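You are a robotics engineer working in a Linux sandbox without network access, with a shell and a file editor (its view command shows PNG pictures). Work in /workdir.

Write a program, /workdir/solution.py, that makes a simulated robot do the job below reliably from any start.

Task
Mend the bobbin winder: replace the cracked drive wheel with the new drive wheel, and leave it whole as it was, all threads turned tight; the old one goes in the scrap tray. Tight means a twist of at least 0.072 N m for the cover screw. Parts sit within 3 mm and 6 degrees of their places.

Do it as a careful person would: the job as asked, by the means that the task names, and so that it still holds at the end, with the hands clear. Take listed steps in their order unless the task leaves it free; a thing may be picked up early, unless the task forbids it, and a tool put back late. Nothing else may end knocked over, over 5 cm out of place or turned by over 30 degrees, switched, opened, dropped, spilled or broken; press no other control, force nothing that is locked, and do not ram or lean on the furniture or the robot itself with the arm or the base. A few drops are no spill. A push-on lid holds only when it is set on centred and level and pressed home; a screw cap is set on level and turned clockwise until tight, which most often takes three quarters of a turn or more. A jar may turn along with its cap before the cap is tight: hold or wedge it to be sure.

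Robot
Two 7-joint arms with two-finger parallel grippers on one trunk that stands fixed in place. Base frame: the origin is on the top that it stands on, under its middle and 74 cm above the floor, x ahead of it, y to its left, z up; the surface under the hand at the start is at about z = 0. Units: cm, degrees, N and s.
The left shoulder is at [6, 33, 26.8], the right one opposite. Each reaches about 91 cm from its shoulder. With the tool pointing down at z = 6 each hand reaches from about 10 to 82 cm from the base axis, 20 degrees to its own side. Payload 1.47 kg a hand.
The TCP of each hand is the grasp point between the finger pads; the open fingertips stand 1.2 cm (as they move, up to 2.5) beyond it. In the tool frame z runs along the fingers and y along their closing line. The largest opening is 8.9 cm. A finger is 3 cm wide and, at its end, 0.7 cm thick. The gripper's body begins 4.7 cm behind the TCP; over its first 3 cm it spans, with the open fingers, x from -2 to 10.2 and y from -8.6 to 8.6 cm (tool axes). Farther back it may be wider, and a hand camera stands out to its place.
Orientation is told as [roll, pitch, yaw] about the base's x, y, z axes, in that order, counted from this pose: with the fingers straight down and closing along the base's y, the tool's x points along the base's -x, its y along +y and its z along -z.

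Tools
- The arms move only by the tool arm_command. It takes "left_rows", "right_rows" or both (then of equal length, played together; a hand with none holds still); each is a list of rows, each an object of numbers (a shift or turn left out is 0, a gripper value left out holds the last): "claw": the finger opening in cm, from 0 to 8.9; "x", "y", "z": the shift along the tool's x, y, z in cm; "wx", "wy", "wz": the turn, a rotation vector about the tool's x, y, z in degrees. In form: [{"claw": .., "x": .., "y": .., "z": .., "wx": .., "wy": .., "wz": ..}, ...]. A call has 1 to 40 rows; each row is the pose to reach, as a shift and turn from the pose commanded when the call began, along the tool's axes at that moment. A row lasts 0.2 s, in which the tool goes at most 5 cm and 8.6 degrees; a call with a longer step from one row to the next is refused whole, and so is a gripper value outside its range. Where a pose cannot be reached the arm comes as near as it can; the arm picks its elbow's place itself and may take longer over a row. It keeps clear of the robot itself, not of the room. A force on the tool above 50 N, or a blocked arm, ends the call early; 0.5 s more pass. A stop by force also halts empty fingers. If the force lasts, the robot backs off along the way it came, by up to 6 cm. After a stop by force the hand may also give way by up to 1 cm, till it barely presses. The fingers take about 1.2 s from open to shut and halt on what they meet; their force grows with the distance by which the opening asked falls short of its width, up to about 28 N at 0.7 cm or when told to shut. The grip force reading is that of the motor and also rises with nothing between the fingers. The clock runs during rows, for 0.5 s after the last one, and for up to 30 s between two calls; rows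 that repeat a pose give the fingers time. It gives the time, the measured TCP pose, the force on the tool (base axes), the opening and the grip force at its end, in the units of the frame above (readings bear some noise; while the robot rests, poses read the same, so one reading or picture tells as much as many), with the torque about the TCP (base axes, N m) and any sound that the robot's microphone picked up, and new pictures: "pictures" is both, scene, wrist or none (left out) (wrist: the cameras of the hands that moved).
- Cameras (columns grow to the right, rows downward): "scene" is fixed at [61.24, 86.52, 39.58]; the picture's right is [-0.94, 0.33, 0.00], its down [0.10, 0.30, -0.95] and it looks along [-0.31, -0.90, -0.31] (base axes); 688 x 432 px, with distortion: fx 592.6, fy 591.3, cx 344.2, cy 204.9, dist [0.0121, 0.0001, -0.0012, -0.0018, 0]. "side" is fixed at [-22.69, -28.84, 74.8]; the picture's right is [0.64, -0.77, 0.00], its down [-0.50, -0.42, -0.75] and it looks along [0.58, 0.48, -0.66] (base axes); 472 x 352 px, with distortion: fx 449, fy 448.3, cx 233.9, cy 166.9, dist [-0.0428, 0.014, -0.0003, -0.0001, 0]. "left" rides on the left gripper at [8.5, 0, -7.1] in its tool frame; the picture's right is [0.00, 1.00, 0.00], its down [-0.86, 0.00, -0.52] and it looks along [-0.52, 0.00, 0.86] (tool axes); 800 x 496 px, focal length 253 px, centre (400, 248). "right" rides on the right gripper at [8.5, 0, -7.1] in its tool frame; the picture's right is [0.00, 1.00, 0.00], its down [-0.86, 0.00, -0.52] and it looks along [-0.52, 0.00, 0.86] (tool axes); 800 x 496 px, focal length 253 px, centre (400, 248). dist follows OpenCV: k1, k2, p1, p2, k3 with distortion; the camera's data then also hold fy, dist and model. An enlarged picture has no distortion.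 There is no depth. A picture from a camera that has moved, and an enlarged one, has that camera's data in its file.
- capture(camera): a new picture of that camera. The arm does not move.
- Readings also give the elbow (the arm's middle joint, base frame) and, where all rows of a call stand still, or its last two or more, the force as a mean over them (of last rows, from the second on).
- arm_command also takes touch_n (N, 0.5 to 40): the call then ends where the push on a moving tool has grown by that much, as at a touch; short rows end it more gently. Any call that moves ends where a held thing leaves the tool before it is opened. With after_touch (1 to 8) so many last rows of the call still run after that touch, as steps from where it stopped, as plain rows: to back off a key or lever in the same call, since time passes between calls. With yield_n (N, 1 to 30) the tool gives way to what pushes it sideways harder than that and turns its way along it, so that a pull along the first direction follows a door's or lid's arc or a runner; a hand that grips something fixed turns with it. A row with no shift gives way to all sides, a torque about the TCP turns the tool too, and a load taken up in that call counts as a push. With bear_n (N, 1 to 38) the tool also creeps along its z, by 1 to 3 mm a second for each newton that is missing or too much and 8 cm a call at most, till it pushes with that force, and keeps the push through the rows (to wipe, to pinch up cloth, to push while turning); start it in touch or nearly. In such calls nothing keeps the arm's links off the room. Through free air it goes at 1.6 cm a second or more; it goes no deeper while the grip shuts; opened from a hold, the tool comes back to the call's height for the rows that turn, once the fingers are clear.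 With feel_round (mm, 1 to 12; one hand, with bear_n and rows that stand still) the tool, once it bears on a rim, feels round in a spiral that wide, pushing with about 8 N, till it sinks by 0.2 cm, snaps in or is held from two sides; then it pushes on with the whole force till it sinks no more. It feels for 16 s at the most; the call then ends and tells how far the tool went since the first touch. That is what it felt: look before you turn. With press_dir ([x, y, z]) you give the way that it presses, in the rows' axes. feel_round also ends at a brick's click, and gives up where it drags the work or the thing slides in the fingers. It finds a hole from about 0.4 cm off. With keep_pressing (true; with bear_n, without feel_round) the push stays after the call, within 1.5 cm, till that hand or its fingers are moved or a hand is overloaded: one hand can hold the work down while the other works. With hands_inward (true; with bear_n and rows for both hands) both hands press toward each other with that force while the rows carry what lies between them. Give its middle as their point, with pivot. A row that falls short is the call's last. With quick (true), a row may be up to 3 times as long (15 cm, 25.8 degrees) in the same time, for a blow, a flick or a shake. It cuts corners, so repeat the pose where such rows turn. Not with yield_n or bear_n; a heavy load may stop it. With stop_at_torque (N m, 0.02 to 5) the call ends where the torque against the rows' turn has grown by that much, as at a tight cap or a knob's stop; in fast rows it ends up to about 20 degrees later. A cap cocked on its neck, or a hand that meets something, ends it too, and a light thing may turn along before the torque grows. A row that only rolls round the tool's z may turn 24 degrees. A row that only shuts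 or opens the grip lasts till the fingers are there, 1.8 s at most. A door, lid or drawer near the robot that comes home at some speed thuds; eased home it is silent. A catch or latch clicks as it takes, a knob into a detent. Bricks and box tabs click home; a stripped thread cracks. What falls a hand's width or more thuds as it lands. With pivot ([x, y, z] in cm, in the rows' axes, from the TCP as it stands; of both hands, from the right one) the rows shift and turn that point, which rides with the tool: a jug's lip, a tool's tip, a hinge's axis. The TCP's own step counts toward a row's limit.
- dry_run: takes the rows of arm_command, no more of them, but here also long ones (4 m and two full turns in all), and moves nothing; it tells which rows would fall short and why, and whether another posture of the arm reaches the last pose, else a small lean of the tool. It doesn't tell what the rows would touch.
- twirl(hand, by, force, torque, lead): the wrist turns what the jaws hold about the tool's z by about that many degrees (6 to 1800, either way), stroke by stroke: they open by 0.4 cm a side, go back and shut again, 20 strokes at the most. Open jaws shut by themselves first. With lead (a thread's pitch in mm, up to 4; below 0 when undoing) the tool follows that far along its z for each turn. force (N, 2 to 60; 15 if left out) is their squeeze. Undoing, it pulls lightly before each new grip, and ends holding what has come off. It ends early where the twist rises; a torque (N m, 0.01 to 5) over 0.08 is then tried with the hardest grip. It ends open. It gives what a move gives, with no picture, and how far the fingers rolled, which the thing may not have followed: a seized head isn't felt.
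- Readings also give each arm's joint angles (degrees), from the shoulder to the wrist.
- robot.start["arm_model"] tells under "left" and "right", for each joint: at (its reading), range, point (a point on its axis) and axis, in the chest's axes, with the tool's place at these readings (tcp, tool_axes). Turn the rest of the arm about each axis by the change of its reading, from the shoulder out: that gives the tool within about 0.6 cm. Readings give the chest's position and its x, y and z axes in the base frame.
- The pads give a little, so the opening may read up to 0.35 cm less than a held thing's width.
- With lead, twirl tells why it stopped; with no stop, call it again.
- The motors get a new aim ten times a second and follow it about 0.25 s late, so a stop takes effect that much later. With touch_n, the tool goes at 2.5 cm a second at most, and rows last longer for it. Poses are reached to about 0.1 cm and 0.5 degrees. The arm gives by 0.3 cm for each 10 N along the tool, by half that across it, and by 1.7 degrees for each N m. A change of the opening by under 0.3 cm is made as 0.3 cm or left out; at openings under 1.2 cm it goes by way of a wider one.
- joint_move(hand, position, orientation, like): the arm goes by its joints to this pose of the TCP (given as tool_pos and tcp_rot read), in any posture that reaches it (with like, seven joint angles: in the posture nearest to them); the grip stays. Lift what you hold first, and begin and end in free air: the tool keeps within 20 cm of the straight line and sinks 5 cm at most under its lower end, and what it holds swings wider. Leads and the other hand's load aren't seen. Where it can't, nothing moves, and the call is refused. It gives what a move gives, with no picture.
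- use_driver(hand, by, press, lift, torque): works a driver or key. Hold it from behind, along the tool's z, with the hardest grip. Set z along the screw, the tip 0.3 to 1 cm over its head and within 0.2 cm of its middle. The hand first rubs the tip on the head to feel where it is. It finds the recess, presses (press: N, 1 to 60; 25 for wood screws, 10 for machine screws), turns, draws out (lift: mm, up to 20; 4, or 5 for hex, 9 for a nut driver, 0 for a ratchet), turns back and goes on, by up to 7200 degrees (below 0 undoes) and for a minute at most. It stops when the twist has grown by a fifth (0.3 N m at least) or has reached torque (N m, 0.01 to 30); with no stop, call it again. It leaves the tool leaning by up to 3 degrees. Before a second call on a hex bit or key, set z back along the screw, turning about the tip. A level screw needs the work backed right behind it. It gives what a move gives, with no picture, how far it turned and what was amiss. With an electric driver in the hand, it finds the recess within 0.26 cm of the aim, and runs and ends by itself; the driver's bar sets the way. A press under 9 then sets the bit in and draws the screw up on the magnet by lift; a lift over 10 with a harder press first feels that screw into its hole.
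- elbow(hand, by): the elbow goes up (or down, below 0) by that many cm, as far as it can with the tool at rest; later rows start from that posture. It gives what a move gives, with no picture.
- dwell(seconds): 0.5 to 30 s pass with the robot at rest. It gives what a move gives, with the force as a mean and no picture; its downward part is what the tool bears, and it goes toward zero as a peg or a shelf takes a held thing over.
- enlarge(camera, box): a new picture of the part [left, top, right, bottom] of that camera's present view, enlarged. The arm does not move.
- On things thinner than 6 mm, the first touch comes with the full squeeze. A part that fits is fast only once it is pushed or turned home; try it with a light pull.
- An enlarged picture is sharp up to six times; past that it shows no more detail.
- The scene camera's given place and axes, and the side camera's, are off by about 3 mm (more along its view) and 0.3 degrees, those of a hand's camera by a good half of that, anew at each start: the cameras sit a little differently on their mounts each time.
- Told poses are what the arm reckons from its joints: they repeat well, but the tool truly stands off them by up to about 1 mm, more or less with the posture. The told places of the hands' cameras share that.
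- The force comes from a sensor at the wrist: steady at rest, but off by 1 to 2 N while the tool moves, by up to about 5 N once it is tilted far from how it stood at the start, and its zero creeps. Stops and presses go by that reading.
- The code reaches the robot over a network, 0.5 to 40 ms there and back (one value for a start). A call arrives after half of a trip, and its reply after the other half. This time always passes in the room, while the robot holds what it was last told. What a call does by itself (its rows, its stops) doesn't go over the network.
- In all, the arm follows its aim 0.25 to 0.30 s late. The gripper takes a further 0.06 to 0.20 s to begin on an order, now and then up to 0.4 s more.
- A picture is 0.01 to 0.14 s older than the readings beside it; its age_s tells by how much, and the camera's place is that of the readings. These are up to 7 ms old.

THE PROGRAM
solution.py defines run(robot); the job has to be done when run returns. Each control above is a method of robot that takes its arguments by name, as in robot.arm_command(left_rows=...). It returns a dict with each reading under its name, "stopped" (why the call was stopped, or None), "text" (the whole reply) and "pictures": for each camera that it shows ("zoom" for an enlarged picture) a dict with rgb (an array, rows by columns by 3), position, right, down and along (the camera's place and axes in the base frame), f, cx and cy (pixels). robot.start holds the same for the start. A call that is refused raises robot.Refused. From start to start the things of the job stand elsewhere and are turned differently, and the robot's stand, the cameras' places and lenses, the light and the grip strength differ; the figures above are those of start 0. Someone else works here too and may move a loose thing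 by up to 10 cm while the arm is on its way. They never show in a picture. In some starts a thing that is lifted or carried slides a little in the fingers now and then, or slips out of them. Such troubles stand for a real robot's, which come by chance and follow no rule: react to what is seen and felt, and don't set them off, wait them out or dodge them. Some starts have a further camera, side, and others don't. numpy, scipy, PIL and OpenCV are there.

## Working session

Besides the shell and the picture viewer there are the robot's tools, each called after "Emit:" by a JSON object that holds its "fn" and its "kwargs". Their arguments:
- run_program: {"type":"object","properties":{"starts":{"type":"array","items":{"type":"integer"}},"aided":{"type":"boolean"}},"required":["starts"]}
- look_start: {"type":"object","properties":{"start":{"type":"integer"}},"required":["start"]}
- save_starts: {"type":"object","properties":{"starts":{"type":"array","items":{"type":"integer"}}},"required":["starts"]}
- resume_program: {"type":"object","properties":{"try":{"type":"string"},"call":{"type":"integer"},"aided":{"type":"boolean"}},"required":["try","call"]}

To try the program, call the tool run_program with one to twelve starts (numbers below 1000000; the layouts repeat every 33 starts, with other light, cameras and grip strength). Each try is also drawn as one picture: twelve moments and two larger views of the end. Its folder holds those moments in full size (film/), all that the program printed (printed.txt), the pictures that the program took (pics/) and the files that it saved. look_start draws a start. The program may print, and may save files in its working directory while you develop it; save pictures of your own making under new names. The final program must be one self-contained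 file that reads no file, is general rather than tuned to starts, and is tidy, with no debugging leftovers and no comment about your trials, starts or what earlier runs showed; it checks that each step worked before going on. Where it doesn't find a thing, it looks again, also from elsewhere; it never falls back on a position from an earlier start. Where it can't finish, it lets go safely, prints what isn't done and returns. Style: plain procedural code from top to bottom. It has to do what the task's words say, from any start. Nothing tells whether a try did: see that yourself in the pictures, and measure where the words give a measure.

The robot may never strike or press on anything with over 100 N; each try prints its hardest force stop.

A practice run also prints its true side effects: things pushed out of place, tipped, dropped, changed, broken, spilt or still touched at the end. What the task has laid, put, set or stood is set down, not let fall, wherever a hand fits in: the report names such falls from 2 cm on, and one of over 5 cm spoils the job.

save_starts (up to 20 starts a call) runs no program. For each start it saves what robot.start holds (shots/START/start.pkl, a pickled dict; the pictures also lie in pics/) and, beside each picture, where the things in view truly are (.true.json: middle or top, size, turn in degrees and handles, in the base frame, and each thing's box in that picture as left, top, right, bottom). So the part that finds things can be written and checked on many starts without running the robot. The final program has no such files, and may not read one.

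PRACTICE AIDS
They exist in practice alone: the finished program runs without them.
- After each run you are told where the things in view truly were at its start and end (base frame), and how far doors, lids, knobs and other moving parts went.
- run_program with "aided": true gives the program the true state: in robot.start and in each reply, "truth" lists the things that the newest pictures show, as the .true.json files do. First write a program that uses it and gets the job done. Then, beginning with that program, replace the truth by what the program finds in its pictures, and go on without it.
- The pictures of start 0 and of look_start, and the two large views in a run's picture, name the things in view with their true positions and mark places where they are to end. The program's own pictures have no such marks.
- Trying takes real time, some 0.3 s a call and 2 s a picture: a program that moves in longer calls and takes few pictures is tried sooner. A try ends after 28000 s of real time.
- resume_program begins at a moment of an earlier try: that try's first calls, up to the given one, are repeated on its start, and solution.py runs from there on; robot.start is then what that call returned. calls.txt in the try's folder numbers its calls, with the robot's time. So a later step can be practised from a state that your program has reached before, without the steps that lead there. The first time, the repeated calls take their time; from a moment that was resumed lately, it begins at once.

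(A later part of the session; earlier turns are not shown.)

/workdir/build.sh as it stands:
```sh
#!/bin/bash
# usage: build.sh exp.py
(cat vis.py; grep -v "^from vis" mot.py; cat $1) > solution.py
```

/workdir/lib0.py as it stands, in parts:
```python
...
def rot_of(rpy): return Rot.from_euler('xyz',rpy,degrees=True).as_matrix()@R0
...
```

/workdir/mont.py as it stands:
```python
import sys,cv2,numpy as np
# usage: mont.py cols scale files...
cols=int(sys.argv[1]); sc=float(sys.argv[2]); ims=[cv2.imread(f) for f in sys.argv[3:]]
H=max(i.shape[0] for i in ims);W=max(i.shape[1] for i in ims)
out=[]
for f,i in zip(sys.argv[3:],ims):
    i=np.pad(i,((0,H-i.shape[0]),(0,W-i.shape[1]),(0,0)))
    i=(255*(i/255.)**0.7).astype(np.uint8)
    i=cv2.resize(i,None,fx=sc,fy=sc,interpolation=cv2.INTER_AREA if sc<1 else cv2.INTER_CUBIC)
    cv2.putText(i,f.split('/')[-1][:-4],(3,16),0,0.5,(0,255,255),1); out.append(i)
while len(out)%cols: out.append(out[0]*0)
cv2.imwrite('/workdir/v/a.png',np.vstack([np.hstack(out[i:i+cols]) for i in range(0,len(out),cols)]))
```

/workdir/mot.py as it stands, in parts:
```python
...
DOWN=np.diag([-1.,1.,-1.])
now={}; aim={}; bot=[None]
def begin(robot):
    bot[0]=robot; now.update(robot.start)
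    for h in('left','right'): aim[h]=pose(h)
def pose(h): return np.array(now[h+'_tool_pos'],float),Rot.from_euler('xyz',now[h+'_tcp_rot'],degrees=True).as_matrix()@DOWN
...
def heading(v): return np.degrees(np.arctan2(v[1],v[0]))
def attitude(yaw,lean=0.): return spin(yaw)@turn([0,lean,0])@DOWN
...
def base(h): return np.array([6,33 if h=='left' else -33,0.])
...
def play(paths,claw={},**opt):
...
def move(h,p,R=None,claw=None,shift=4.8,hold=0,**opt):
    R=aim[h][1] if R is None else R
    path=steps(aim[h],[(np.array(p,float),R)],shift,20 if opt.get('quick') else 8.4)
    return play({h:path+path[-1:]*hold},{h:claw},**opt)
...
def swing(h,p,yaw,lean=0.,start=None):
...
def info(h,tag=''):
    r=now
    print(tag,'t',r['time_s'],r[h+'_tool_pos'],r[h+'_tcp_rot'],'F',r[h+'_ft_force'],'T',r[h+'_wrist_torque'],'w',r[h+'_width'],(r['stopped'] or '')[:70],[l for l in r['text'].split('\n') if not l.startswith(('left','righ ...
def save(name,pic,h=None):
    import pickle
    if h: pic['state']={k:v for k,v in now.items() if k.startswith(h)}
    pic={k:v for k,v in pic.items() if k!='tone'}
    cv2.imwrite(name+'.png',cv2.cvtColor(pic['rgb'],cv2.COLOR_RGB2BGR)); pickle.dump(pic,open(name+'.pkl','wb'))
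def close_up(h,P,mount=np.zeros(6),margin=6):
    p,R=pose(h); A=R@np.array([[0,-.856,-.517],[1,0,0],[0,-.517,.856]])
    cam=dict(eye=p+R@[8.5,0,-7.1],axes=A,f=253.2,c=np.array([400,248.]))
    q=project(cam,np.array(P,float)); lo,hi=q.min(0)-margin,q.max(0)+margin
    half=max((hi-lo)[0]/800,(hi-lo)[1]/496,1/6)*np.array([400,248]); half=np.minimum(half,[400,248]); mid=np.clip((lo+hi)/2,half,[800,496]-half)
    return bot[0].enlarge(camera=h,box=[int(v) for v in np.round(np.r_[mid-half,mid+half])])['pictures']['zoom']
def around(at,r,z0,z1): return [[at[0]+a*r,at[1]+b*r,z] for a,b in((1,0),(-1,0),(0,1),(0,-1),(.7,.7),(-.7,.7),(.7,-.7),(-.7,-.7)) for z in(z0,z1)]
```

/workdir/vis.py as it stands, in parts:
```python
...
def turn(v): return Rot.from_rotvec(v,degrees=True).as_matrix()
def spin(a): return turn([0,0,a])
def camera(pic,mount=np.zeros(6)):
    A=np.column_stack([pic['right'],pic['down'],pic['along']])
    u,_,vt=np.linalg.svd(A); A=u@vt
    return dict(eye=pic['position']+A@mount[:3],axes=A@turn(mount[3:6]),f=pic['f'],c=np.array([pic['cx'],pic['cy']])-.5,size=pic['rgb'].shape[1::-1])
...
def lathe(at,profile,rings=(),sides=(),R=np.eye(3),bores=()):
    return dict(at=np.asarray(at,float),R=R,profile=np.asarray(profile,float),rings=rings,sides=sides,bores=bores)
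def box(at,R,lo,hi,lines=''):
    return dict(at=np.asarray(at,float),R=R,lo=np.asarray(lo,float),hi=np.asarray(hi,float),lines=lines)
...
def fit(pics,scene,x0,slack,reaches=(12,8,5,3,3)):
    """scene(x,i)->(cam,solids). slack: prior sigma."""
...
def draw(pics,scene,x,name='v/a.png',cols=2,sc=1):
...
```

View /workdir/v/a.png

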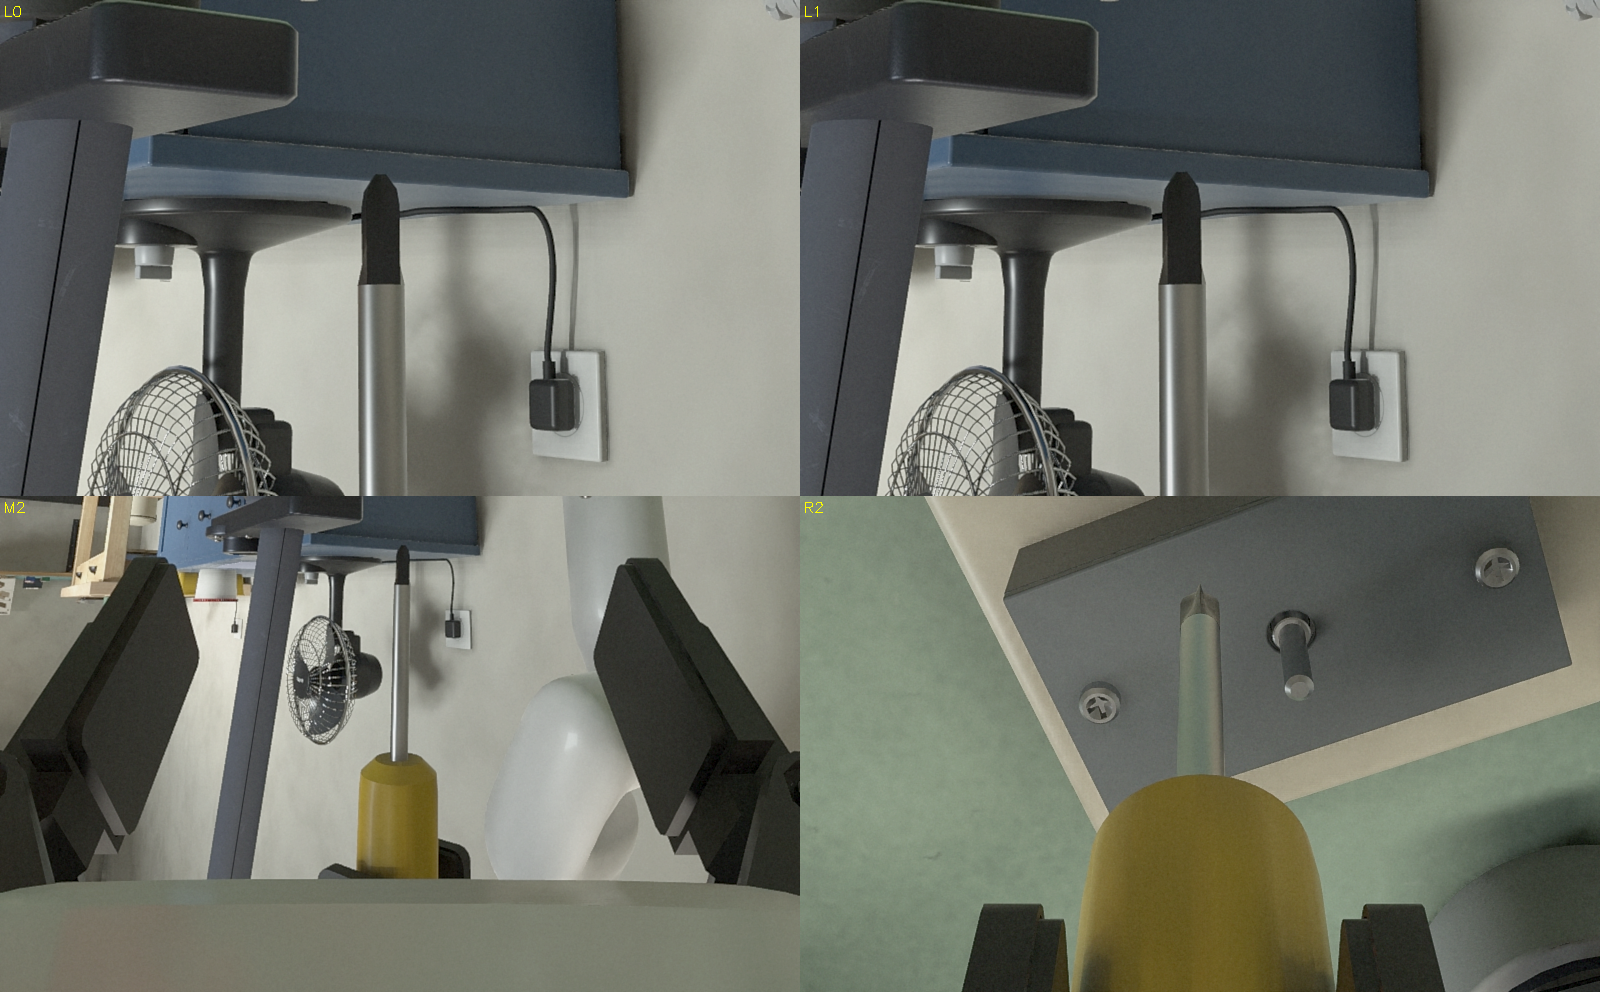

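```bash
cd /workdir && cat > cal3.py <<'EOF'
from vis import *
from lib0 import rot_of
import pickle
np.set_printoptions(precision=3,suppress=True,linewidth=200)
M=np.array([-.04,-.228,.311,-.05,.035,0])
names_p=[f'{a}{k}' for a in 'LMR' for k in range(4)]
pics=[pickle.load(open(f'runs/014_start0/{f}.pkl','rb')) for f in names_p]
names='lx ly lz lrx lry lrz  hx hy hz htx hty  rs zd zh0 rh zc rc'.split()
x0=[0,0,0,0,0,0, .0,0,12.25,0,1, .298,1.4,7.44,1.285,6.9,.7]
sl=[.3,.3,.3,.2,.2,.2, .3,.3,.1,1,1, .05,.3,.3,.05,.3,.2]
def driver(at,R,rs,zd,zh0,rh,zc,rc):
    return lathe(at,[(.06,0),(.24,.35),(.24,1.1),(rs,zd),(rs,zc-.001),(rc,zc),(rh,zh0),(rh,14.1),(1.08,14.6)],[(rs,zd,24),(rh,zh0,50),(rc,zc,30),(.06,0,6)],[(rs,1.6,6,24),(rh,zh0+.2,10,12)],R)
def scene(x,i):
    if names_p[i][0]=='R':
        s=pics[i]['state']; p=np.array(s['right_tool_pos']);R=rot_of(s['right_tcp_rot']); cam=camera(pics[i],M)
    else:
        p,R=pics[i]['other']; cam=camera(pics[i],x[:6])
    return cam,[driver(p+R@x[6:9],R@np.diag([-1,1,-1])@turn([x[9],x[10],0]),*x[11:17]),box(p,R,[-1.5,1.3,-5],[1.5,2.5,2.5]),box(p,R,[-1.5,-2.5,-5],[1.5,-1.3,2.5])]
x,q=fit(pics,scene,x0,sl,(30,24,20,14,8,5,3,3)); print(q,fit.rms); print(dict(zip(names,np.round(x,3).tolist()))); print(fit.sd)
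draw(pics,scene,x,cols=1)
im=cv2.imread('v/a.png'); cv2.imwrite('v/a.png',np.vstack([np.hstack([im[(r*4+c)*496:(r*4+c)*496+496,250:550] for c in range(4)]) for r in range(3)]))
EOF
python3 cal3.py
```

```text
0.7440841367221736 0.37362384101900764
{'lx': 0.05, 'ly': 0.085, 'lz': -0.098, 'lrx': 0.031, 'lry': -0.005, 'lrz': -0.06, 'hx': 0.208, 'hy': -0.033, 'hz': 12.348, 'htx': -0.261, 'hty': 1.257, 'rs': 0.297, 'zd': 1.405, 'zh0': 7.435, 'rh': 1.285, 'zc': 6.973, 'rc': 0.59}
[0.067 0.063 0.056 0.186 0.189 0.067 0.004 0.003 0.019 0.033 0.059 0.002 0.008 0.022 0.003 0.022 0.019]
```

View /workdir/v/a.png

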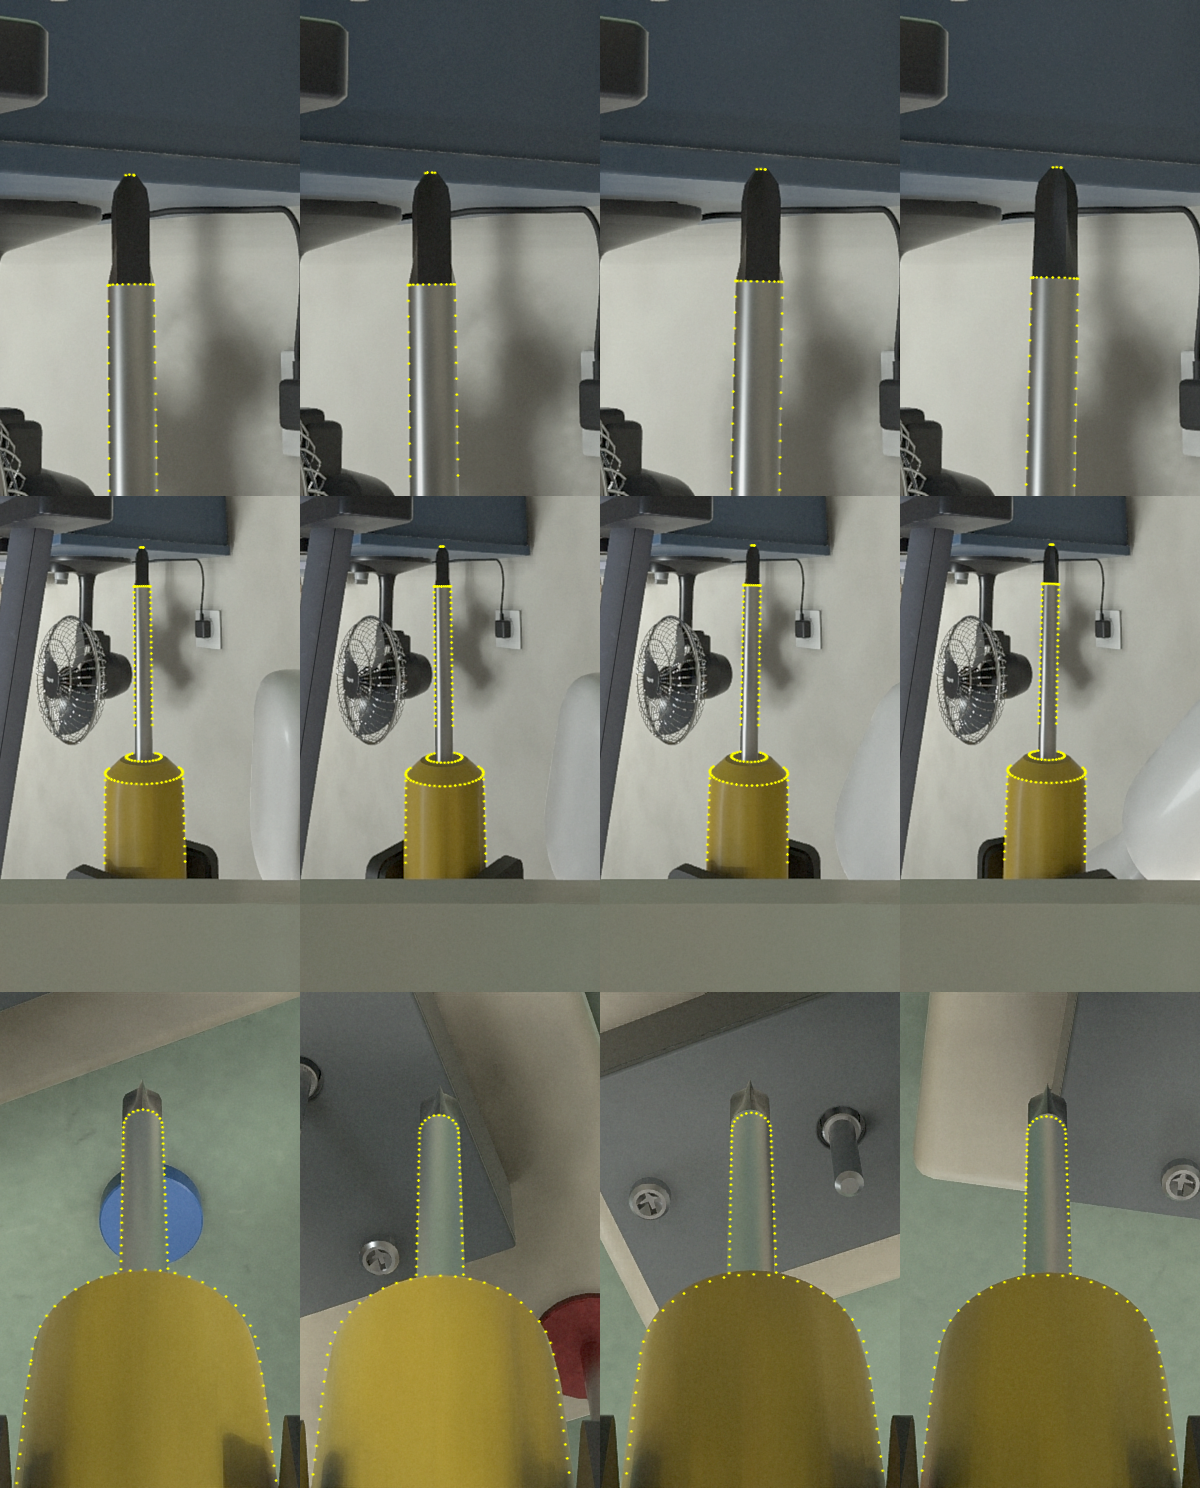

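```bash
cd /workdir && cat >> cal3.py <<'EOF'
G=x[11:17].copy()
for k in range(8,12):
  for dM in (0,):
    def sc(y,i):
        s=pics[k]['state']; p=np.array(s['right_tool_pos']);R=rot_of(s['right_tcp_rot'])
        return camera(pics[k],M),[driver(p+R@y[:3],R@np.diag([-1,1,-1])@turn([y[3],y[4],0]),*G),box(p,R,[-1.5,1.3,-5],[1.5,2.5,2.5]),box(p,R,[-1.5,-2.5,-5],[1.5,-1.3,2.5])]
    y,q=fit([pics[k]],sc,[0,0,12.2,0,0],[.5,.2,.5,1,3],(30,20,14,8,5,3,3)); print(y,q,fit.sd)
EOF
python3 cal3.py | tail -4
cat > exp.py <<'EOF'
TIP=np.array([.208,-.033,12.348]); TILT=DOWN@turn([-.26,1.26,0])   # driver frame in the tool frame
def at_tip(t,a):
    R=spin(a)@TILT.T
    return np.array(t,float)-R@TIP,R
def tip_now(h='right'):
    p,R=pose(h); return p+R@TIP
def tr(names,cam='scene'):
    r=bot[0].capture(camera=cam)
    print('      ',[(t['name'],t.get('centre'),t['yaw'],t.get('tilt')) for t in r['truth'] if any(n in t['name'] for n in names)])
def st(tag):
    h='right'
    print(tag,'t',now['time_s'],'tip',np.round(tip_now(),2),'yaw',now[h+'_tcp_rot'],'F',now[h+'_ft_force'],'T',now[h+'_wrist_torque'],'J',np.round(now[h+'_joint angles']).astype(int),(now['stopped'] or '')[:40])
def run(robot):
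    begin(robot)
    h='right'
    S=np.array([18.487,4.185,0])+4.4*np.array([np.cos(np.radians(-88.56)),np.sin(np.radians(-88.56)),0])
    az=heading(S-base(h))
    a0=az-180-140    # J7=+140
    play({h:[(p,R) for p,R in [at_tip(S+[0,0,10],a) for a in np.linspace(0,a0,15)]]},quick=True); st('start')
    z=8.3
    for k in range(3):
        move(h,*at_tip(S+[0,0,z+1],a0))
        play({h:[at_tip(S+[0,0,v],a0) for v in np.arange(z+.9,z-.3,-.15)]},touch_n=4); st('touch')
        zt=tip_now()[2]
        for m in range(3):
            play({h:[at_tip(S+[0,0,z-.25],a) for a in a0+90*m+np.linspace(0,90,5)[1:]]},quick=True); st('turn')
        save(f's{k}',close_up(h,around(S,1,8.4,9.5)),h)
        tr(['cover screw'])
        play({h:[at_tip(S+[0,0,z+1],a) for a in a0+np.r_[270,np.linspace(270,0,13)]]},quick=True); st('back')
        z+=.0525
EOF
./build.sh exp.py
```

```text
[ 0.287 -0.046 12.144 -0.29   1.034] 0.8333333333333334 [0.023 0.006 0.043 0.056 0.114]
[ 0.271 -0.018 12.218 -0.243  1.112] 0.84375 [0.024 0.006 0.049 0.057 0.116]
[ 0.321 -0.046 12.195 -0.237  1.106] 0.8333333333333334 [0.022 0.006 0.042 0.051 0.114]
[ 0.332 -0.017 12.161 -0.289  1.137] 0.84375 [0.022 0.006 0.042 0.053 0.114]
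```

Emit:
{"fn": "resume_program", "kwargs": {"try": "009_start0", "call": 79, "aided": true}}

```text
start 0: the program ran to its end; ended at 128 s after 25 calls; force stops 0; side effects: bw driver is still touched; picture: runs/015_start0/film.png
truly, at the start (base frame, cm): bobbin winder middle [18.6, 1.2, 5.5], turned -88.0 degrees; new drive wheel middle [41.3, 9.1, 1.1], turned -4.0 degrees; wheel cover middle [18.5, 4.2, 6.9], turned -88.0 degrees; bobbin middle [18.5, 4.2, 10.0], turned -88.0 degrees; cover screw middle [18.4, 8.6, 8.0], turned -88.0 degrees; bobbin collar middle [18.5, 4.2, 9.0], turned -88.0 degrees; scrap top [35.8, 27.7, 0.4], turned -109.0 degrees; leaflet middle [56.7, 11.9, 13.3], turned -93.0 degrees; scrap tray middle [35.8, 27.7, 1.1], turned -109.0 degrees; cross screwdriver middle [34.1, -24.1, 7.8], turned -90.0 degrees
truly, at the end (base frame, cm): bobbin winder middle [18.6, 1.2, 5.5], turned -88.0 degrees; new drive wheel middle [41.3, 9.1, 1.1], turned -4.0 degrees; wheel cover middle [18.5, 4.2, 7.0], turned -89.0 degrees; bobbin middle [31.0, 9.0, 0.6], turned -89.0 degrees; cover screw middle [18.4, 8.6, 8.0], turned -88.0 degrees; cover screw middle [18.6, -0.2, 8.2], turned -75.0 degrees; bobbin collar middle [31.0, 2.0, 0.5], turned -123.0 degrees; cracked drive wheel middle [18.5, 4.2, 6.9], turned -88.0 degrees; scrap top [35.8, 27.7, 0.4], turned -109.0 degrees; cross screwdriver middle [18.6, -0.2, 16.8], turned 19.0 degrees; scrap tray middle [35.8, 27.7, 1.1], turned -109.0 degrees; leaflet middle [56.7, 11.9, 13.3], turned -93.0 degrees
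0.07, 0.0] J [-13 -62  59 136  51  89  94] 
touch t 99.4 tip [18.64 -0.2   8.61] yaw [0.2, -1.2, 109.0] F [0.1, 0.0, 0.2] T [0.05, 0.01, 0.0] J [-13 -63  61 138  53  88  94] stopped in row 9 (right hand): the force
turn t 100.7 tip [18.71 -0.16  8.49] yaw [0.4, -0.7, -160.6] F [0.9, 0.3, 8.2] T [0.02, -0.03, -0.02] J [ -1 -45  58 138  39  74  16] 
turn t 102.2 tip [18.57 -0.14  8.5 ] yaw [0.4, -1.2, -70.5] F [-1.0, -1.1, 9.0] T [-0.11, 0.16, -0.02] J [ 17 -32  47 140  24  65 -61] 
turn t 103.5 tip [18.56 -0.25  8.52] yaw [0.0, -1.3, 19.4] F [-0.5, -1.3, 7.7] T [-0.15, 0.12, 0.01] J [  37  -26   30  142   14   61 -142] 
       [('cover screw', [18.4, 8.6, 8.0], -88.0, 0), ('cover screw', [18.6, -0.2, 8.0], 105.0, 0)]
back t 106.9 tip [18.48 -0.18  9.3 ] yaw [0.3, -1.5, 109.1] F [0.1, -0.1, -0.7] T [0.03, 0.01, 0.01] J [-14 -65  60 137  53  90  93] 
touch t 109.8 tip [18.67 -0.28  8.65] yaw [-0.1, -1.3, 109.3] F [0.9, -0.1, 0.6] T [0.0, -0.06, 0.0] J [-14 -65  61 138  54  89  93] stopped in row 8 (right hand): the force
turn t 111.2 tip [18.71 -0.19  8.54] yaw [0.6, -0.9, -160.7] F [0.2, -1.3, 8.1] T [-0.14, 0.03, -0.01] J [ -2 -46  59 138  40  76  15] 
turn t 112.5 tip [18.52 -0.07  8.57] yaw [0.1, -1.2, -70.6] F [-1.7, -1.6, 8.5] T [-0.18, 0.23, -0.01] J [ 15 -32  48 140  25  66 -61] 
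turn t 113.8 tip [18.6  -0.2   8.56] yaw [-0.2, -1.5, 19.3] F [-0.6, -3.8, 10.7] T [-0.46, 0.07, -0.01] J [  35  -27   32  142   14   61 -142] 
       [('cover screw', [18.4, 8.6, 8.0], -88.0, 0), ('cover screw', [18.6, -0.2, 8.1], 15.0, 0)]
back t 117.2 tip [18.63 -0.18  9.37] yaw [0.2, -1.1, 109.1] F [0.3, -0.1, -0.7] T [0.02, 0.03, 0.0] J [-15 -66  60 136  54  91  93] 
touch t 120.0 tip [18.62 -0.25  8.67] yaw [0.1, -1.0, 109.3] F [0.4, -0.4, 0.0] T [-0.01, -0.01, 0.01] J [-15 -66  61 137  54  90  92] stopped in row 7 (right hand): the force
turn t 121.3 tip [18.7  -0.16  8.59] yaw [0.3, -1.1, -160.8] F [0.5, -1.5, 8.4] T [-0.15, 0.01, 0.0] J [ -4 -47  60 138  41  77  14] 
turn t 122.7 tip [18.54 -0.06  8.59] yaw [0.1, -1.1, -70.8] F [-0.8, -1.3, 8.8] T [-0.12, 0.16, -0.02] J [ 15 -33  49 140  25  66 -62] 
turn t 124.0 tip [18.61 -0.19  8.62] yaw [0.1, -1.2, 19.2] F [-0.8, -3.7, 9.4] T [-0.39, 0.13, -0.01] J [  34  -27   33  142   15   61 -143] 
       [('cover screw', [18.4, 8.6, 8.0], -88.0, 0), ('cover screw', [18.6, -0.2, 8.2], -75.0, 0)]
back t 127.6 tip [18.58 -0.16  9.49] yaw [0.1, -1.3, 109.2] F [0.4, 0.0, -0.6] T [0.01, 0.04, 0.0] J [-16 -67  60 136  54  92  92]
```

```bash
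cd /workdir && tail -3 runs/015_start0/calls.txt; cat > ex0.py <<'EOF'
TIP=np.array([.14,-.033,12.348]); TILT=DOWN@turn([-.26,.95,0])   # driver frame in the tool frame
def at_tip(t,a):
    R=spin(a)@TILT.T
    return np.array(t,float)-R@TIP,R
def tip_now(h='right'):
    p,R=pose(h); return p+R@TIP
def tr(names,cam='scene'):
    r=bot[0].capture(camera=cam)
    print('      ',[(t['name'],t.get('centre'),t['yaw'],t.get('tilt')) for t in r['truth'] if any(n in t['name'] for n in names)])
def st(tag,J=False):
    h='right'
    print(tag,now['time_s'],np.round(tip_now(),2),'F',now[h+'_ft_force'],'T',now[h+'_wrist_torque'],np.round(now[h+'_joint angles']).astype(int) if J else '',(now['stopped'] or '')[:40])
def tipw(w): return 1.2+np.sqrt(5.5**2-(3.5465-(8.89-w)/2)**2)-4.2039
def claw(h,w):
    play({h:[aim[h]]},{h:w}); info(h,'claw')
C=np.array([18.487,4.185,0]); YAW=-88.56; EX=spin(YAW)[:,0]
EOF
cat > exp1.py <<'EOF'
def undo(S,z,n):
    h='right'
    az=heading(S-base(h)); am=az-180
    play({h:swing(h,at_tip(S+[0,0,11],am)[0],am)},quick=True)
    now.update(bot[0].elbow(hand=h,by=30)); st('elbow',True)
    a0=am-135
    play({h:[at_tip(S+[0,0,10],a) for a in np.linspace(am,a0,7)]},quick=True); st('start',True)
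    for k in range(n):
        play({h:[at_tip(S+[0,0,z+.3],a0)]+[at_tip(S+[0,0,z-.3],a) for a in a0+np.linspace(0,270,12)]},quick=True); st('turn',k==0)
        z=tip_now()[2]+.03
        if k>=n-3: tr(['cover screw'])
        play({h:[at_tip(S+[0,0,z+.8],a) for a in a0+np.r_[270,np.linspace(270,0,12)]]},quick=True)
    save(f'u{n}',close_up(h,around(S,1,8.4,9.5)),h)
    move(h,at_tip(S+[0,0,13],a0)[0])
def run(robot):
    begin(robot)
    h='right'
    undo(C+4.4*EX,8.62,8)
    undo(C-4.4*EX,8.5,11)
    move(h,aim[h][0]+[0,0,2])
    play({h:swing(h,[34.1,-24.1,27],0)},quick=True)
    move(h,*at_tip([34.14,-24.1,6],0)); save('hole',close_up(h,around([34.14,-24.1],2,4,6)),h)
    move(h,*at_tip([34.14,-24.1,0.2],0),shift=.5,touch_n=4); st('in')
    claw(h,5)
    move(h,aim[h][0]+[0,0,10])
    tr(['driver'])
    play({h:swing(h,C+[0,0,18],YAW)},{h:8.8},quick=True)
    save('c0',close_up(h,around(C,6,5,11)),h)
EOF
cat ex0.py exp1.py > exp.py; ./build.sh exp.py
```

```text
102 124.0 s enlarge
103 124.1 s capture
104 127.6 s arm_command
```

Emit:
{"fn": "resume_program", "kwargs": {"try": "015_start0", "call": 104, "aided": true}}

```text
start 0: the program ran to its end; ended at 274 s after 64 calls; force stops 0; side effects: none; picture: runs/016_start0/film.png
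truly, at the start (base frame, cm): bobbin winder middle [18.6, 1.2, 5.5], turned -88.0 degrees; new drive wheel middle [41.3, 9.1, 1.1], turned -4.0 degrees; wheel cover middle [18.5, 4.2, 6.9], turned -88.0 degrees; bobbin middle [18.5, 4.2, 10.0], turned -88.0 degrees; cover screw middle [18.4, 8.6, 8.0], turned -88.0 degrees; bobbin collar middle [18.5, 4.2, 9.0], turned -88.0 degrees; scrap top [35.8, 27.7, 0.4], turned -109.0 degrees; leaflet middle [56.7, 11.9, 13.3], turned -93.0 degrees; scrap tray middle [35.8, 27.7, 1.1], turned -109.0 degrees; cross screwdriver middle [34.1, -24.1, 7.8], turned -90.0 degrees
truly, at the end (base frame, cm): bobbin winder middle [18.6, 1.2, 5.5], turned -88.0 degrees; new drive wheel middle [41.3, 9.1, 1.1], turned -4.0 degrees; wheel cover middle [18.5, 4.2, 7.0], turned -89.0 degrees; bobbin middle [31.0, 9.0, 0.6], turned -89.0 degrees; cover screw middle [18.4, 8.6, 8.5], turned -60.0 degrees; cover screw middle [18.6, -0.2, 8.5], turned -63.0 degrees; bobbin collar middle [31.0, 2.0, 0.5], turned -123.0 degrees; cracked drive wheel middle [18.5, 4.2, 6.9], turned -88.0 degrees; scrap top [35.8, 27.7, 0.4], turned -109.0 degrees; scrap tray middle [35.8, 27.7, 1.1], turned -109.0 degrees; cross screwdriver middle [34.1, -24.3, 7.8], turned -90.0 degrees; leaflet middle [56.7, 11.9, 13.3], turned -93.0 degrees
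1  -23  -10  142   -6   60 -130] 
turn 142.7 [18.62 -0.24  8.7 ] F [-0.4, -2.0, 6.5] T [-0.19, 0.07, -0.01]  
turn 149.2 [18.61 -0.24  8.78] F [-0.9, -1.4, 6.3] T [-0.19, 0.17, -0.01]  
turn 155.5 [18.58 -0.24  8.81] F [-0.8, -2.0, 6.0] T [-0.18, 0.05, 0.0]  
turn 161.8 [18.62 -0.24  8.89] F [-0.7, -2.3, 6.4] T [-0.24, 0.07, -0.01]  
turn 168.1 [18.64 -0.2   8.91] F [0.0, -0.6, 5.3] T [-0.09, 0.02, 0.0]  
       [('cover screw', [18.4, 8.6, 8.0], -88.0, 0), ('cover screw', [18.6, -0.2, 8.5], 110.0, 0)]
turn 174.4 [18.62 -0.22  8.89] F [0.1, -1.2, 4.2] T [-0.12, -0.02, 0.0]  
       [('cover screw', [18.4, 8.6, 8.0], -88.0, 0), ('cover screw', [18.6, -0.2, 8.5], 23.0, 0)]
turn 180.8 [18.6  -0.22  8.88] F [-0.7, -1.0, 4.5] T [-0.12, 0.08, 0.02]  
       [('cover screw', [18.4, 8.6, 8.0], -88.0, 0), ('cover screw', [18.6, -0.2, 8.5], -67.0, 0)]
elbow 187.8 [18.41  8.78 10.99] F [0.2, 0.1, -0.9] T [0.0, 0.03, 0.0] [ 46  -7  26 123   4  64  -3] 
start 189.7 [18.34  8.55  9.94] F [0.3, -0.1, -1.1] T [0.01, 0.04, -0.01] [ 36  -8  35 125   6  61 130] 
turn 192.8 [18.4   8.53  8.43] F [-0.6, -1.0, 4.2] T [-0.08, 0.05, -0.01] [  50   -6   24  127    2   58 -137] 
turn 199.1 [18.38  8.54  8.48] F [-0.6, -2.5, 6.4] T [-0.29, 0.11, -0.01]  
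turn 205.6 [18.39  8.56  8.54] F [-0.5, -2.6, 6.7] T [-0.3, 0.07, -0.01]  
turn 211.9 [18.38  8.53  8.59] F [-0.8, -2.3, 6.3] T [-0.26, 0.06, -0.01]  
turn 218.2 [18.39  8.57  8.65] F [-0.7, -2.3, 6.4] T [-0.31, 0.05, -0.01]  
turn 224.8 [18.43  8.56  8.72] F [-0.7, -2.9, 6.4] T [-0.28, 0.07, 0.0]  
turn 231.3 [18.39  8.57  8.76] F [-0.8, -1.9, 6.2] T [-0.19, 0.05, -0.01]  
turn 237.6 [18.39  8.54  8.82] F [-0.8, -1.9, 5.7] T [-0.18, 0.06, -0.01]  
turn 243.8 [18.42  8.61  8.82] F [-0.5, -1.9, 5.9] T [-0.22, 0.07, 0.0]  
       [('cover screw', [18.4, 8.6, 8.5], 114.0, 0), ('cover screw', [18.6, -0.2, 8.5], -63.0, 0)]
turn 250.2 [18.41  8.59  8.83] F [-0.8, -1.6, 5.7] T [-0.18, 0.04, -0.01]  
       [('cover screw', [18.4, 8.6, 8.5], 26.0, 0), ('cover screw', [18.6, -0.2, 8.5], -63.0, 0)]
turn 256.5 [18.41  8.59  8.83] F [-0.5, -0.2, 3.8] T [0.01, 0.07, 0.0]  
       [('cover screw', [18.4, 8.6, 8.5], -62.0, 0), ('cover screw', [18.6, -0.2, 8.5], -63.0, 0)]
in 269.0 [ 34.11 -24.14   0.36] F [-0.2, 0.0, 0.2] T [0.03, -0.02, 0.02]  stopped in row 12 (right hand): the forc
claw t 270.1 [34.05, -24.13, 12.7] [0.1, -0.9, 0.0] F [-0.1, -0.1, -0.1] T [0.03, -0.01, 0.01] w 4.96  
       [('cross screwdriver', [34.1, -24.3, 7.8], -90.0, 2)]
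```

```bash
cd /workdir && tail -1 runs/016_start0/calls.txt; cat > exp1.py <<'EOF'
def ring(h,name,at,r,z0,z1,zt,yaws):
    for k,y in enumerate(yaws):
        play({h:swing(h,np.r_[at[:2],zt],y)},quick=True)
        save(f'{name}{k}',close_up(h,around(at,r,z0,z1)),h)
def run(robot):
    begin(robot)
    h='right'
    move(h,C+[0,0,8.6],attitude(YAW),touch_n=4); info(h)
    claw(h,0); save('c1',robot.capture(camera=h)['pictures'][h],h)
    z=pose(h)[0][2]
    for dz in(.1,.3,.6,1,2,4):
        move(h,np.r_[aim[h][0][:2],z+dz]); print(dz,now['right_tool_pos'],now['right_ft_force'],now['stopped'])
    tr(['cover','winder','wheel'])
    move(h,C+[0,0,20])
    save('c2',robot.capture(camera=h)['pictures'][h],h)
    P=np.array([33,-10,0.])
    play({h:swing(h,P+[0,0,20],YAW)},quick=True)
    move(h,P+[0,0,4]); move(h,P+[0,0,2.5],touch_n=3,shift=.3); info(h)
    claw(h,8.8); move(h,P+[0,0,18])
    tr(['cover','winder','wheel'])
    ring(h,'p',P,6,0,3.5,12,[YAW,YAW-90])
    move(h,P+[0,0,20])
    ring(h,'w',C,6,5,11,17,[-20,-110,-200])
    move(h,C+[0,0,20])
    N=np.array([41.3,9.1,0])
    play({h:swing(h,N+[0,0,20],0)},quick=True)
    ring(h,'n',N,3,0,2.2,12,[0,-40])
EOF
cat ex0.py exp1.py > exp.py; ./build.sh exp.py
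```

```text
168 273.7 s enlarge
```

Emit:
{"fn": "resume_program", "kwargs": {"try": "016_start0", "call": 168, "aided": true}}

```text
start 0: the program ran to its end; ended at 308 s after 35 calls; force stops 0; side effects: none; picture: runs/017_start0/film.png
truly, at the start (base frame, cm): bobbin winder middle [18.6, 1.2, 5.5], turned -88.0 degrees; new drive wheel middle [41.3, 9.1, 1.1], turned -4.0 degrees; wheel cover middle [18.5, 4.2, 6.9], turned -88.0 degrees; bobbin middle [18.5, 4.2, 10.0], turned -88.0 degrees; cover screw middle [18.4, 8.6, 8.0], turned -88.0 degrees; bobbin collar middle [18.5, 4.2, 9.0], turned -88.0 degrees; scrap top [35.8, 27.7, 0.4], turned -109.0 degrees; leaflet middle [56.7, 11.9, 13.3], turned -93.0 degrees; scrap tray middle [35.8, 27.7, 1.1], turned -109.0 degrees; cross screwdriver middle [34.1, -24.1, 7.8], turned -90.0 degrees
truly, at the end (base frame, cm): bobbin winder middle [18.6, 1.2, 5.5], turned -88.0 degrees; new drive wheel middle [41.3, 9.1, 1.1], turned -4.0 degrees; wheel cover middle [33.1, -9.8, 1.8], turned -88.0 degrees; bobbin middle [31.0, 9.0, 0.6], turned -89.0 degrees; cover screw middle [33.0, -5.4, 2.6], turned -59.0 degrees; cover screw middle [33.2, -14.2, 3.1], turned -64.0 degrees; bobbin collar middle [31.0, 2.0, 0.5], turned -123.0 degrees; cracked drive wheel middle [18.5, 4.2, 6.9], turned -88.0 degrees; scrap top [35.8, 27.7, 0.4], turned -109.0 degrees; leaflet middle [56.7, 11.9, 13.3], turned -93.0 degrees; scrap tray middle [35.8, 27.7, 1.1], turned -109.0 degrees; cross screwdriver middle [34.1, -24.3, 7.8], turned -90.0 degrees
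 t 278.0 [18.5, 4.12, 8.51] [-0.2, -0.1, -88.6] F [0.0, 0.0, -0.2] T [0.0, -0.01, 0.0] w 8.76  
claw t 280.1 [18.5, 4.13, 8.54] [-0.2, -0.1, -88.6] F [0.1, -0.1, 0.1] T [0.01, 0.02, -0.01] w 5.8  
0.1 [18.53, 4.11, 8.6] [0.0, 0.1, -0.1] None
0.3 [18.53, 4.15, 8.8] [0.0, 0.0, -0.6] None
0.6 [18.51, 4.14, 9.1] [0.2, 0.0, -0.6] None
1 [18.52, 4.17, 9.55] [-0.2, -0.1, -0.7] None
2 [18.53, 4.16, 10.56] [0.1, -0.2, -0.6] None
4 [18.52, 4.13, 12.54] [0.1, 0.1, -0.8] None
       [('bobbin winder', [18.6, 1.2, 5.5], -88.0, 0), ('new drive wheel', [41.3, 9.1, 1.1], -4.0, 0), ('wheel cover', [18.5, 4.2, 11.0], -89.0, 0), ('cover screw', [18.4, 8.6, 12.0], -60.0, 0), ('cover screw', [18.6, -0.2, 12.0], -63.0, 0), ('cracked drive wheel', [18.5, 4.2, 6.9], -88.0, 0)]
 t 289.9 [33.1, -9.95, 3.63] [0.2, 0.0, -88.5] F [-0.1, 0.0, 0.3] T [-0.05, 0.01, -0.01] w 5.8 stopped in row 4 (right hand): the force on the tool changed by as muc 
claw t 291.0 [33.1, -9.95, 3.63] [0.2, 0.0, -88.5] F [0.0, -0.1, -0.2] T [0.02, 0.0, 0.01] w 8.83  
       [('bobbin winder', [18.6, 1.2, 5.5], -88.0, 0), ('new drive wheel', [41.3, 9.1, 1.1], -4.0, 0), ('wheel cover', [33.1, -9.8, 1.8], -88.0, 3), ('cover screw', [33.0, -5.4, 2.6], -59.0, 3), ('cover screw', [33.2, -14.2, 3.1], -64.0, 3), ('cracked drive wheel', [18.5, 4.2, 6.9], -88.0, 0)]
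```

```bash
cd /workdir && python3 mont.py 2 1 runs/017_start0/{c2,p0,p1,w0,w1,n0}.png
```

```text
(no output)
```

View /workdir/v/a.png

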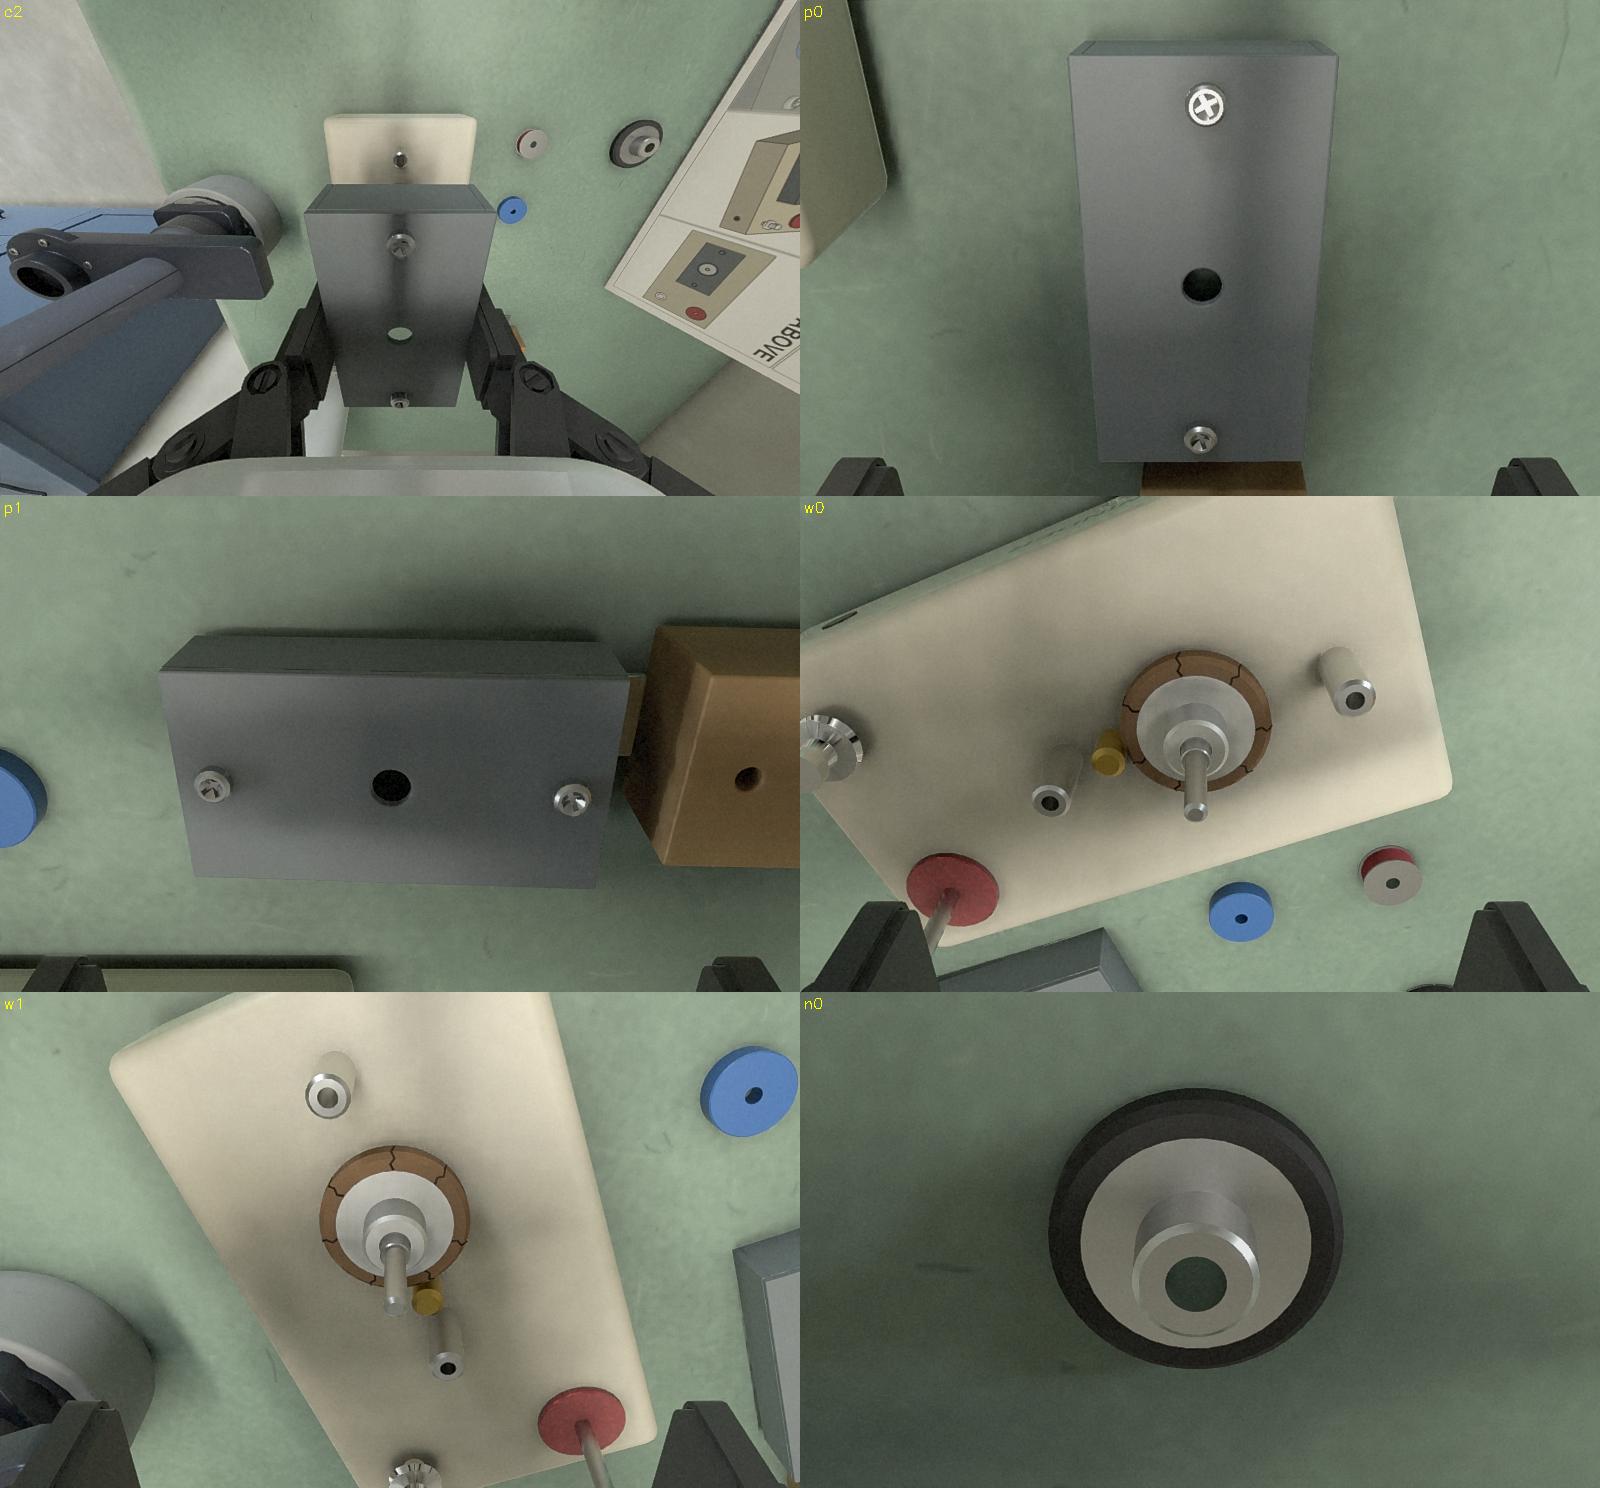

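```bash
cd /workdir
cat > cal4.py <<'EOF'
from vis import *
import pickle
np.set_printoptions(precision=3,suppress=True,linewidth=200)
M=np.array([-.04,-.228,.311,-.05,.035,0])
pics=[pickle.load(open(f'runs/017_start0/{f}.pkl','rb')) for f in ['w0','w1','w2','n0','n1']]
P=dict(x=18.487,y=4.185,yaw=-88.56,nx=41.3,ny=9.1,z0=5.8,rt=2.2,zt=.6,rd=1.7,zd=.8,rh=.8,zh=2.0,rh2=.7,rb=.37,zp=8.1,rp=.5,rp2=.4,rph=.22,px=2.6,py=0,rq=.4,zq=7,rs=.35,zs=8.4)
S=dict(x=.05,y=.05,yaw=.3,nx=.2,ny=.2,z0=.1,rt=.05,zt=.2,rd=.1,zd=.2,rh=.05,zh=.1,rh2=.05,rb=.05,zp=.2,rp=.1,rp2=.1,rph=.05,px=.1,py=.1,rq=.1,zq=.4,rs=.03,zs=.1)
names=list(P)
def scene(x,i):
    g=type('g',(),dict(zip(names,x))); cam=camera(pics[i],M)
    def wheel(at): return lathe(at,[(g.rt,0),(g.rt,g.zt),(g.rd,g.zd),(g.rh,g.zd+.001),(g.rh,g.zh),(g.rh2,2.1)],[(g.rt,g.zt,60),(g.rd,g.zd,60),(g.rh,g.zh,30),(g.rh2,2.1,30),(g.rb,2.1,20)],[(g.rh,1,1.9,5)])
    if i>2: return cam,[wheel([g.nx,g.ny,0])]
    at=np.array([g.x,g.y,0]);R=spin(g.yaw)
    post=lambda s:lathe(at+R@[s*4.4,0,0],[(g.rp,5.5),(g.rp,g.zp-.1),(g.rp2,g.zp)],[(g.rp2,g.zp,20),(g.rph,g.zp,16)],[(g.rp,6,7.8,6)])
    return cam,[wheel(at+[0,0,g.z0]),post(1),post(-1),lathe(at+R@[g.px,g.py,0],[(g.rq,5.5),(g.rq,g.zq)],[(g.rq,g.zq,20)],[(g.rq,6,6.8,4)]),
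      lathe(at,[(g.rs,5),(g.rs,g.zs),(.25,g.zs+.1),(.25,10.9),(.15,11)],[(.25,10.9,20),(.15,11,14),(g.rs,g.zs,20)],[(.25,8.7,10.7,8)])]
x,q=fit(pics,scene,list(P.values()),list(S.values()),(20,14,8,5,3,3)); print(q,fit.rms); print(dict(zip(names,np.round(x,3).tolist()))); print(fit.sd)
draw(pics,scene,x,cols=1,sc=2)
im=cv2.imread('v/a.png'); H=992
cv2.imwrite('v/a.png',np.vstack([np.hstack([im[r*H+150:r*H+850,400:1200] for r in rr]) for rr in((0,1),(2,3))]))
EOF
python3 cal4.py
```

```text
0.7576726342710998 0.3661111715737318
{'x': 18.507, 'y': 4.192, 'yaw': -88.642, 'nx': 41.336, 'ny': 9.068, 'z0': 5.817, 'rt': 2.251, 'zt': 0.615, 'rd': 1.712, 'zd': 0.912, 'rh': 0.801, 'zh': 2.106, 'rh2': 0.801, 'rb': 0.433, 'zp': 8.126, 'rp': 0.541, 'rp2': 0.241, 'rph': 0.238, 'px': 2.755, 'py': 0.004, 'rq': 0.476, 'zq': 6.768, 'rs': 0.35, 'zs': 8.519}
[0.003 0.003 0.065 0.003 0.002 0.009 0.006 0.015 0.002 0.008 0.003 0.01  0.003 0.003 0.01  0.007 0.005 0.006 0.012 0.012 0.008 0.026 0.009 0.028]
```

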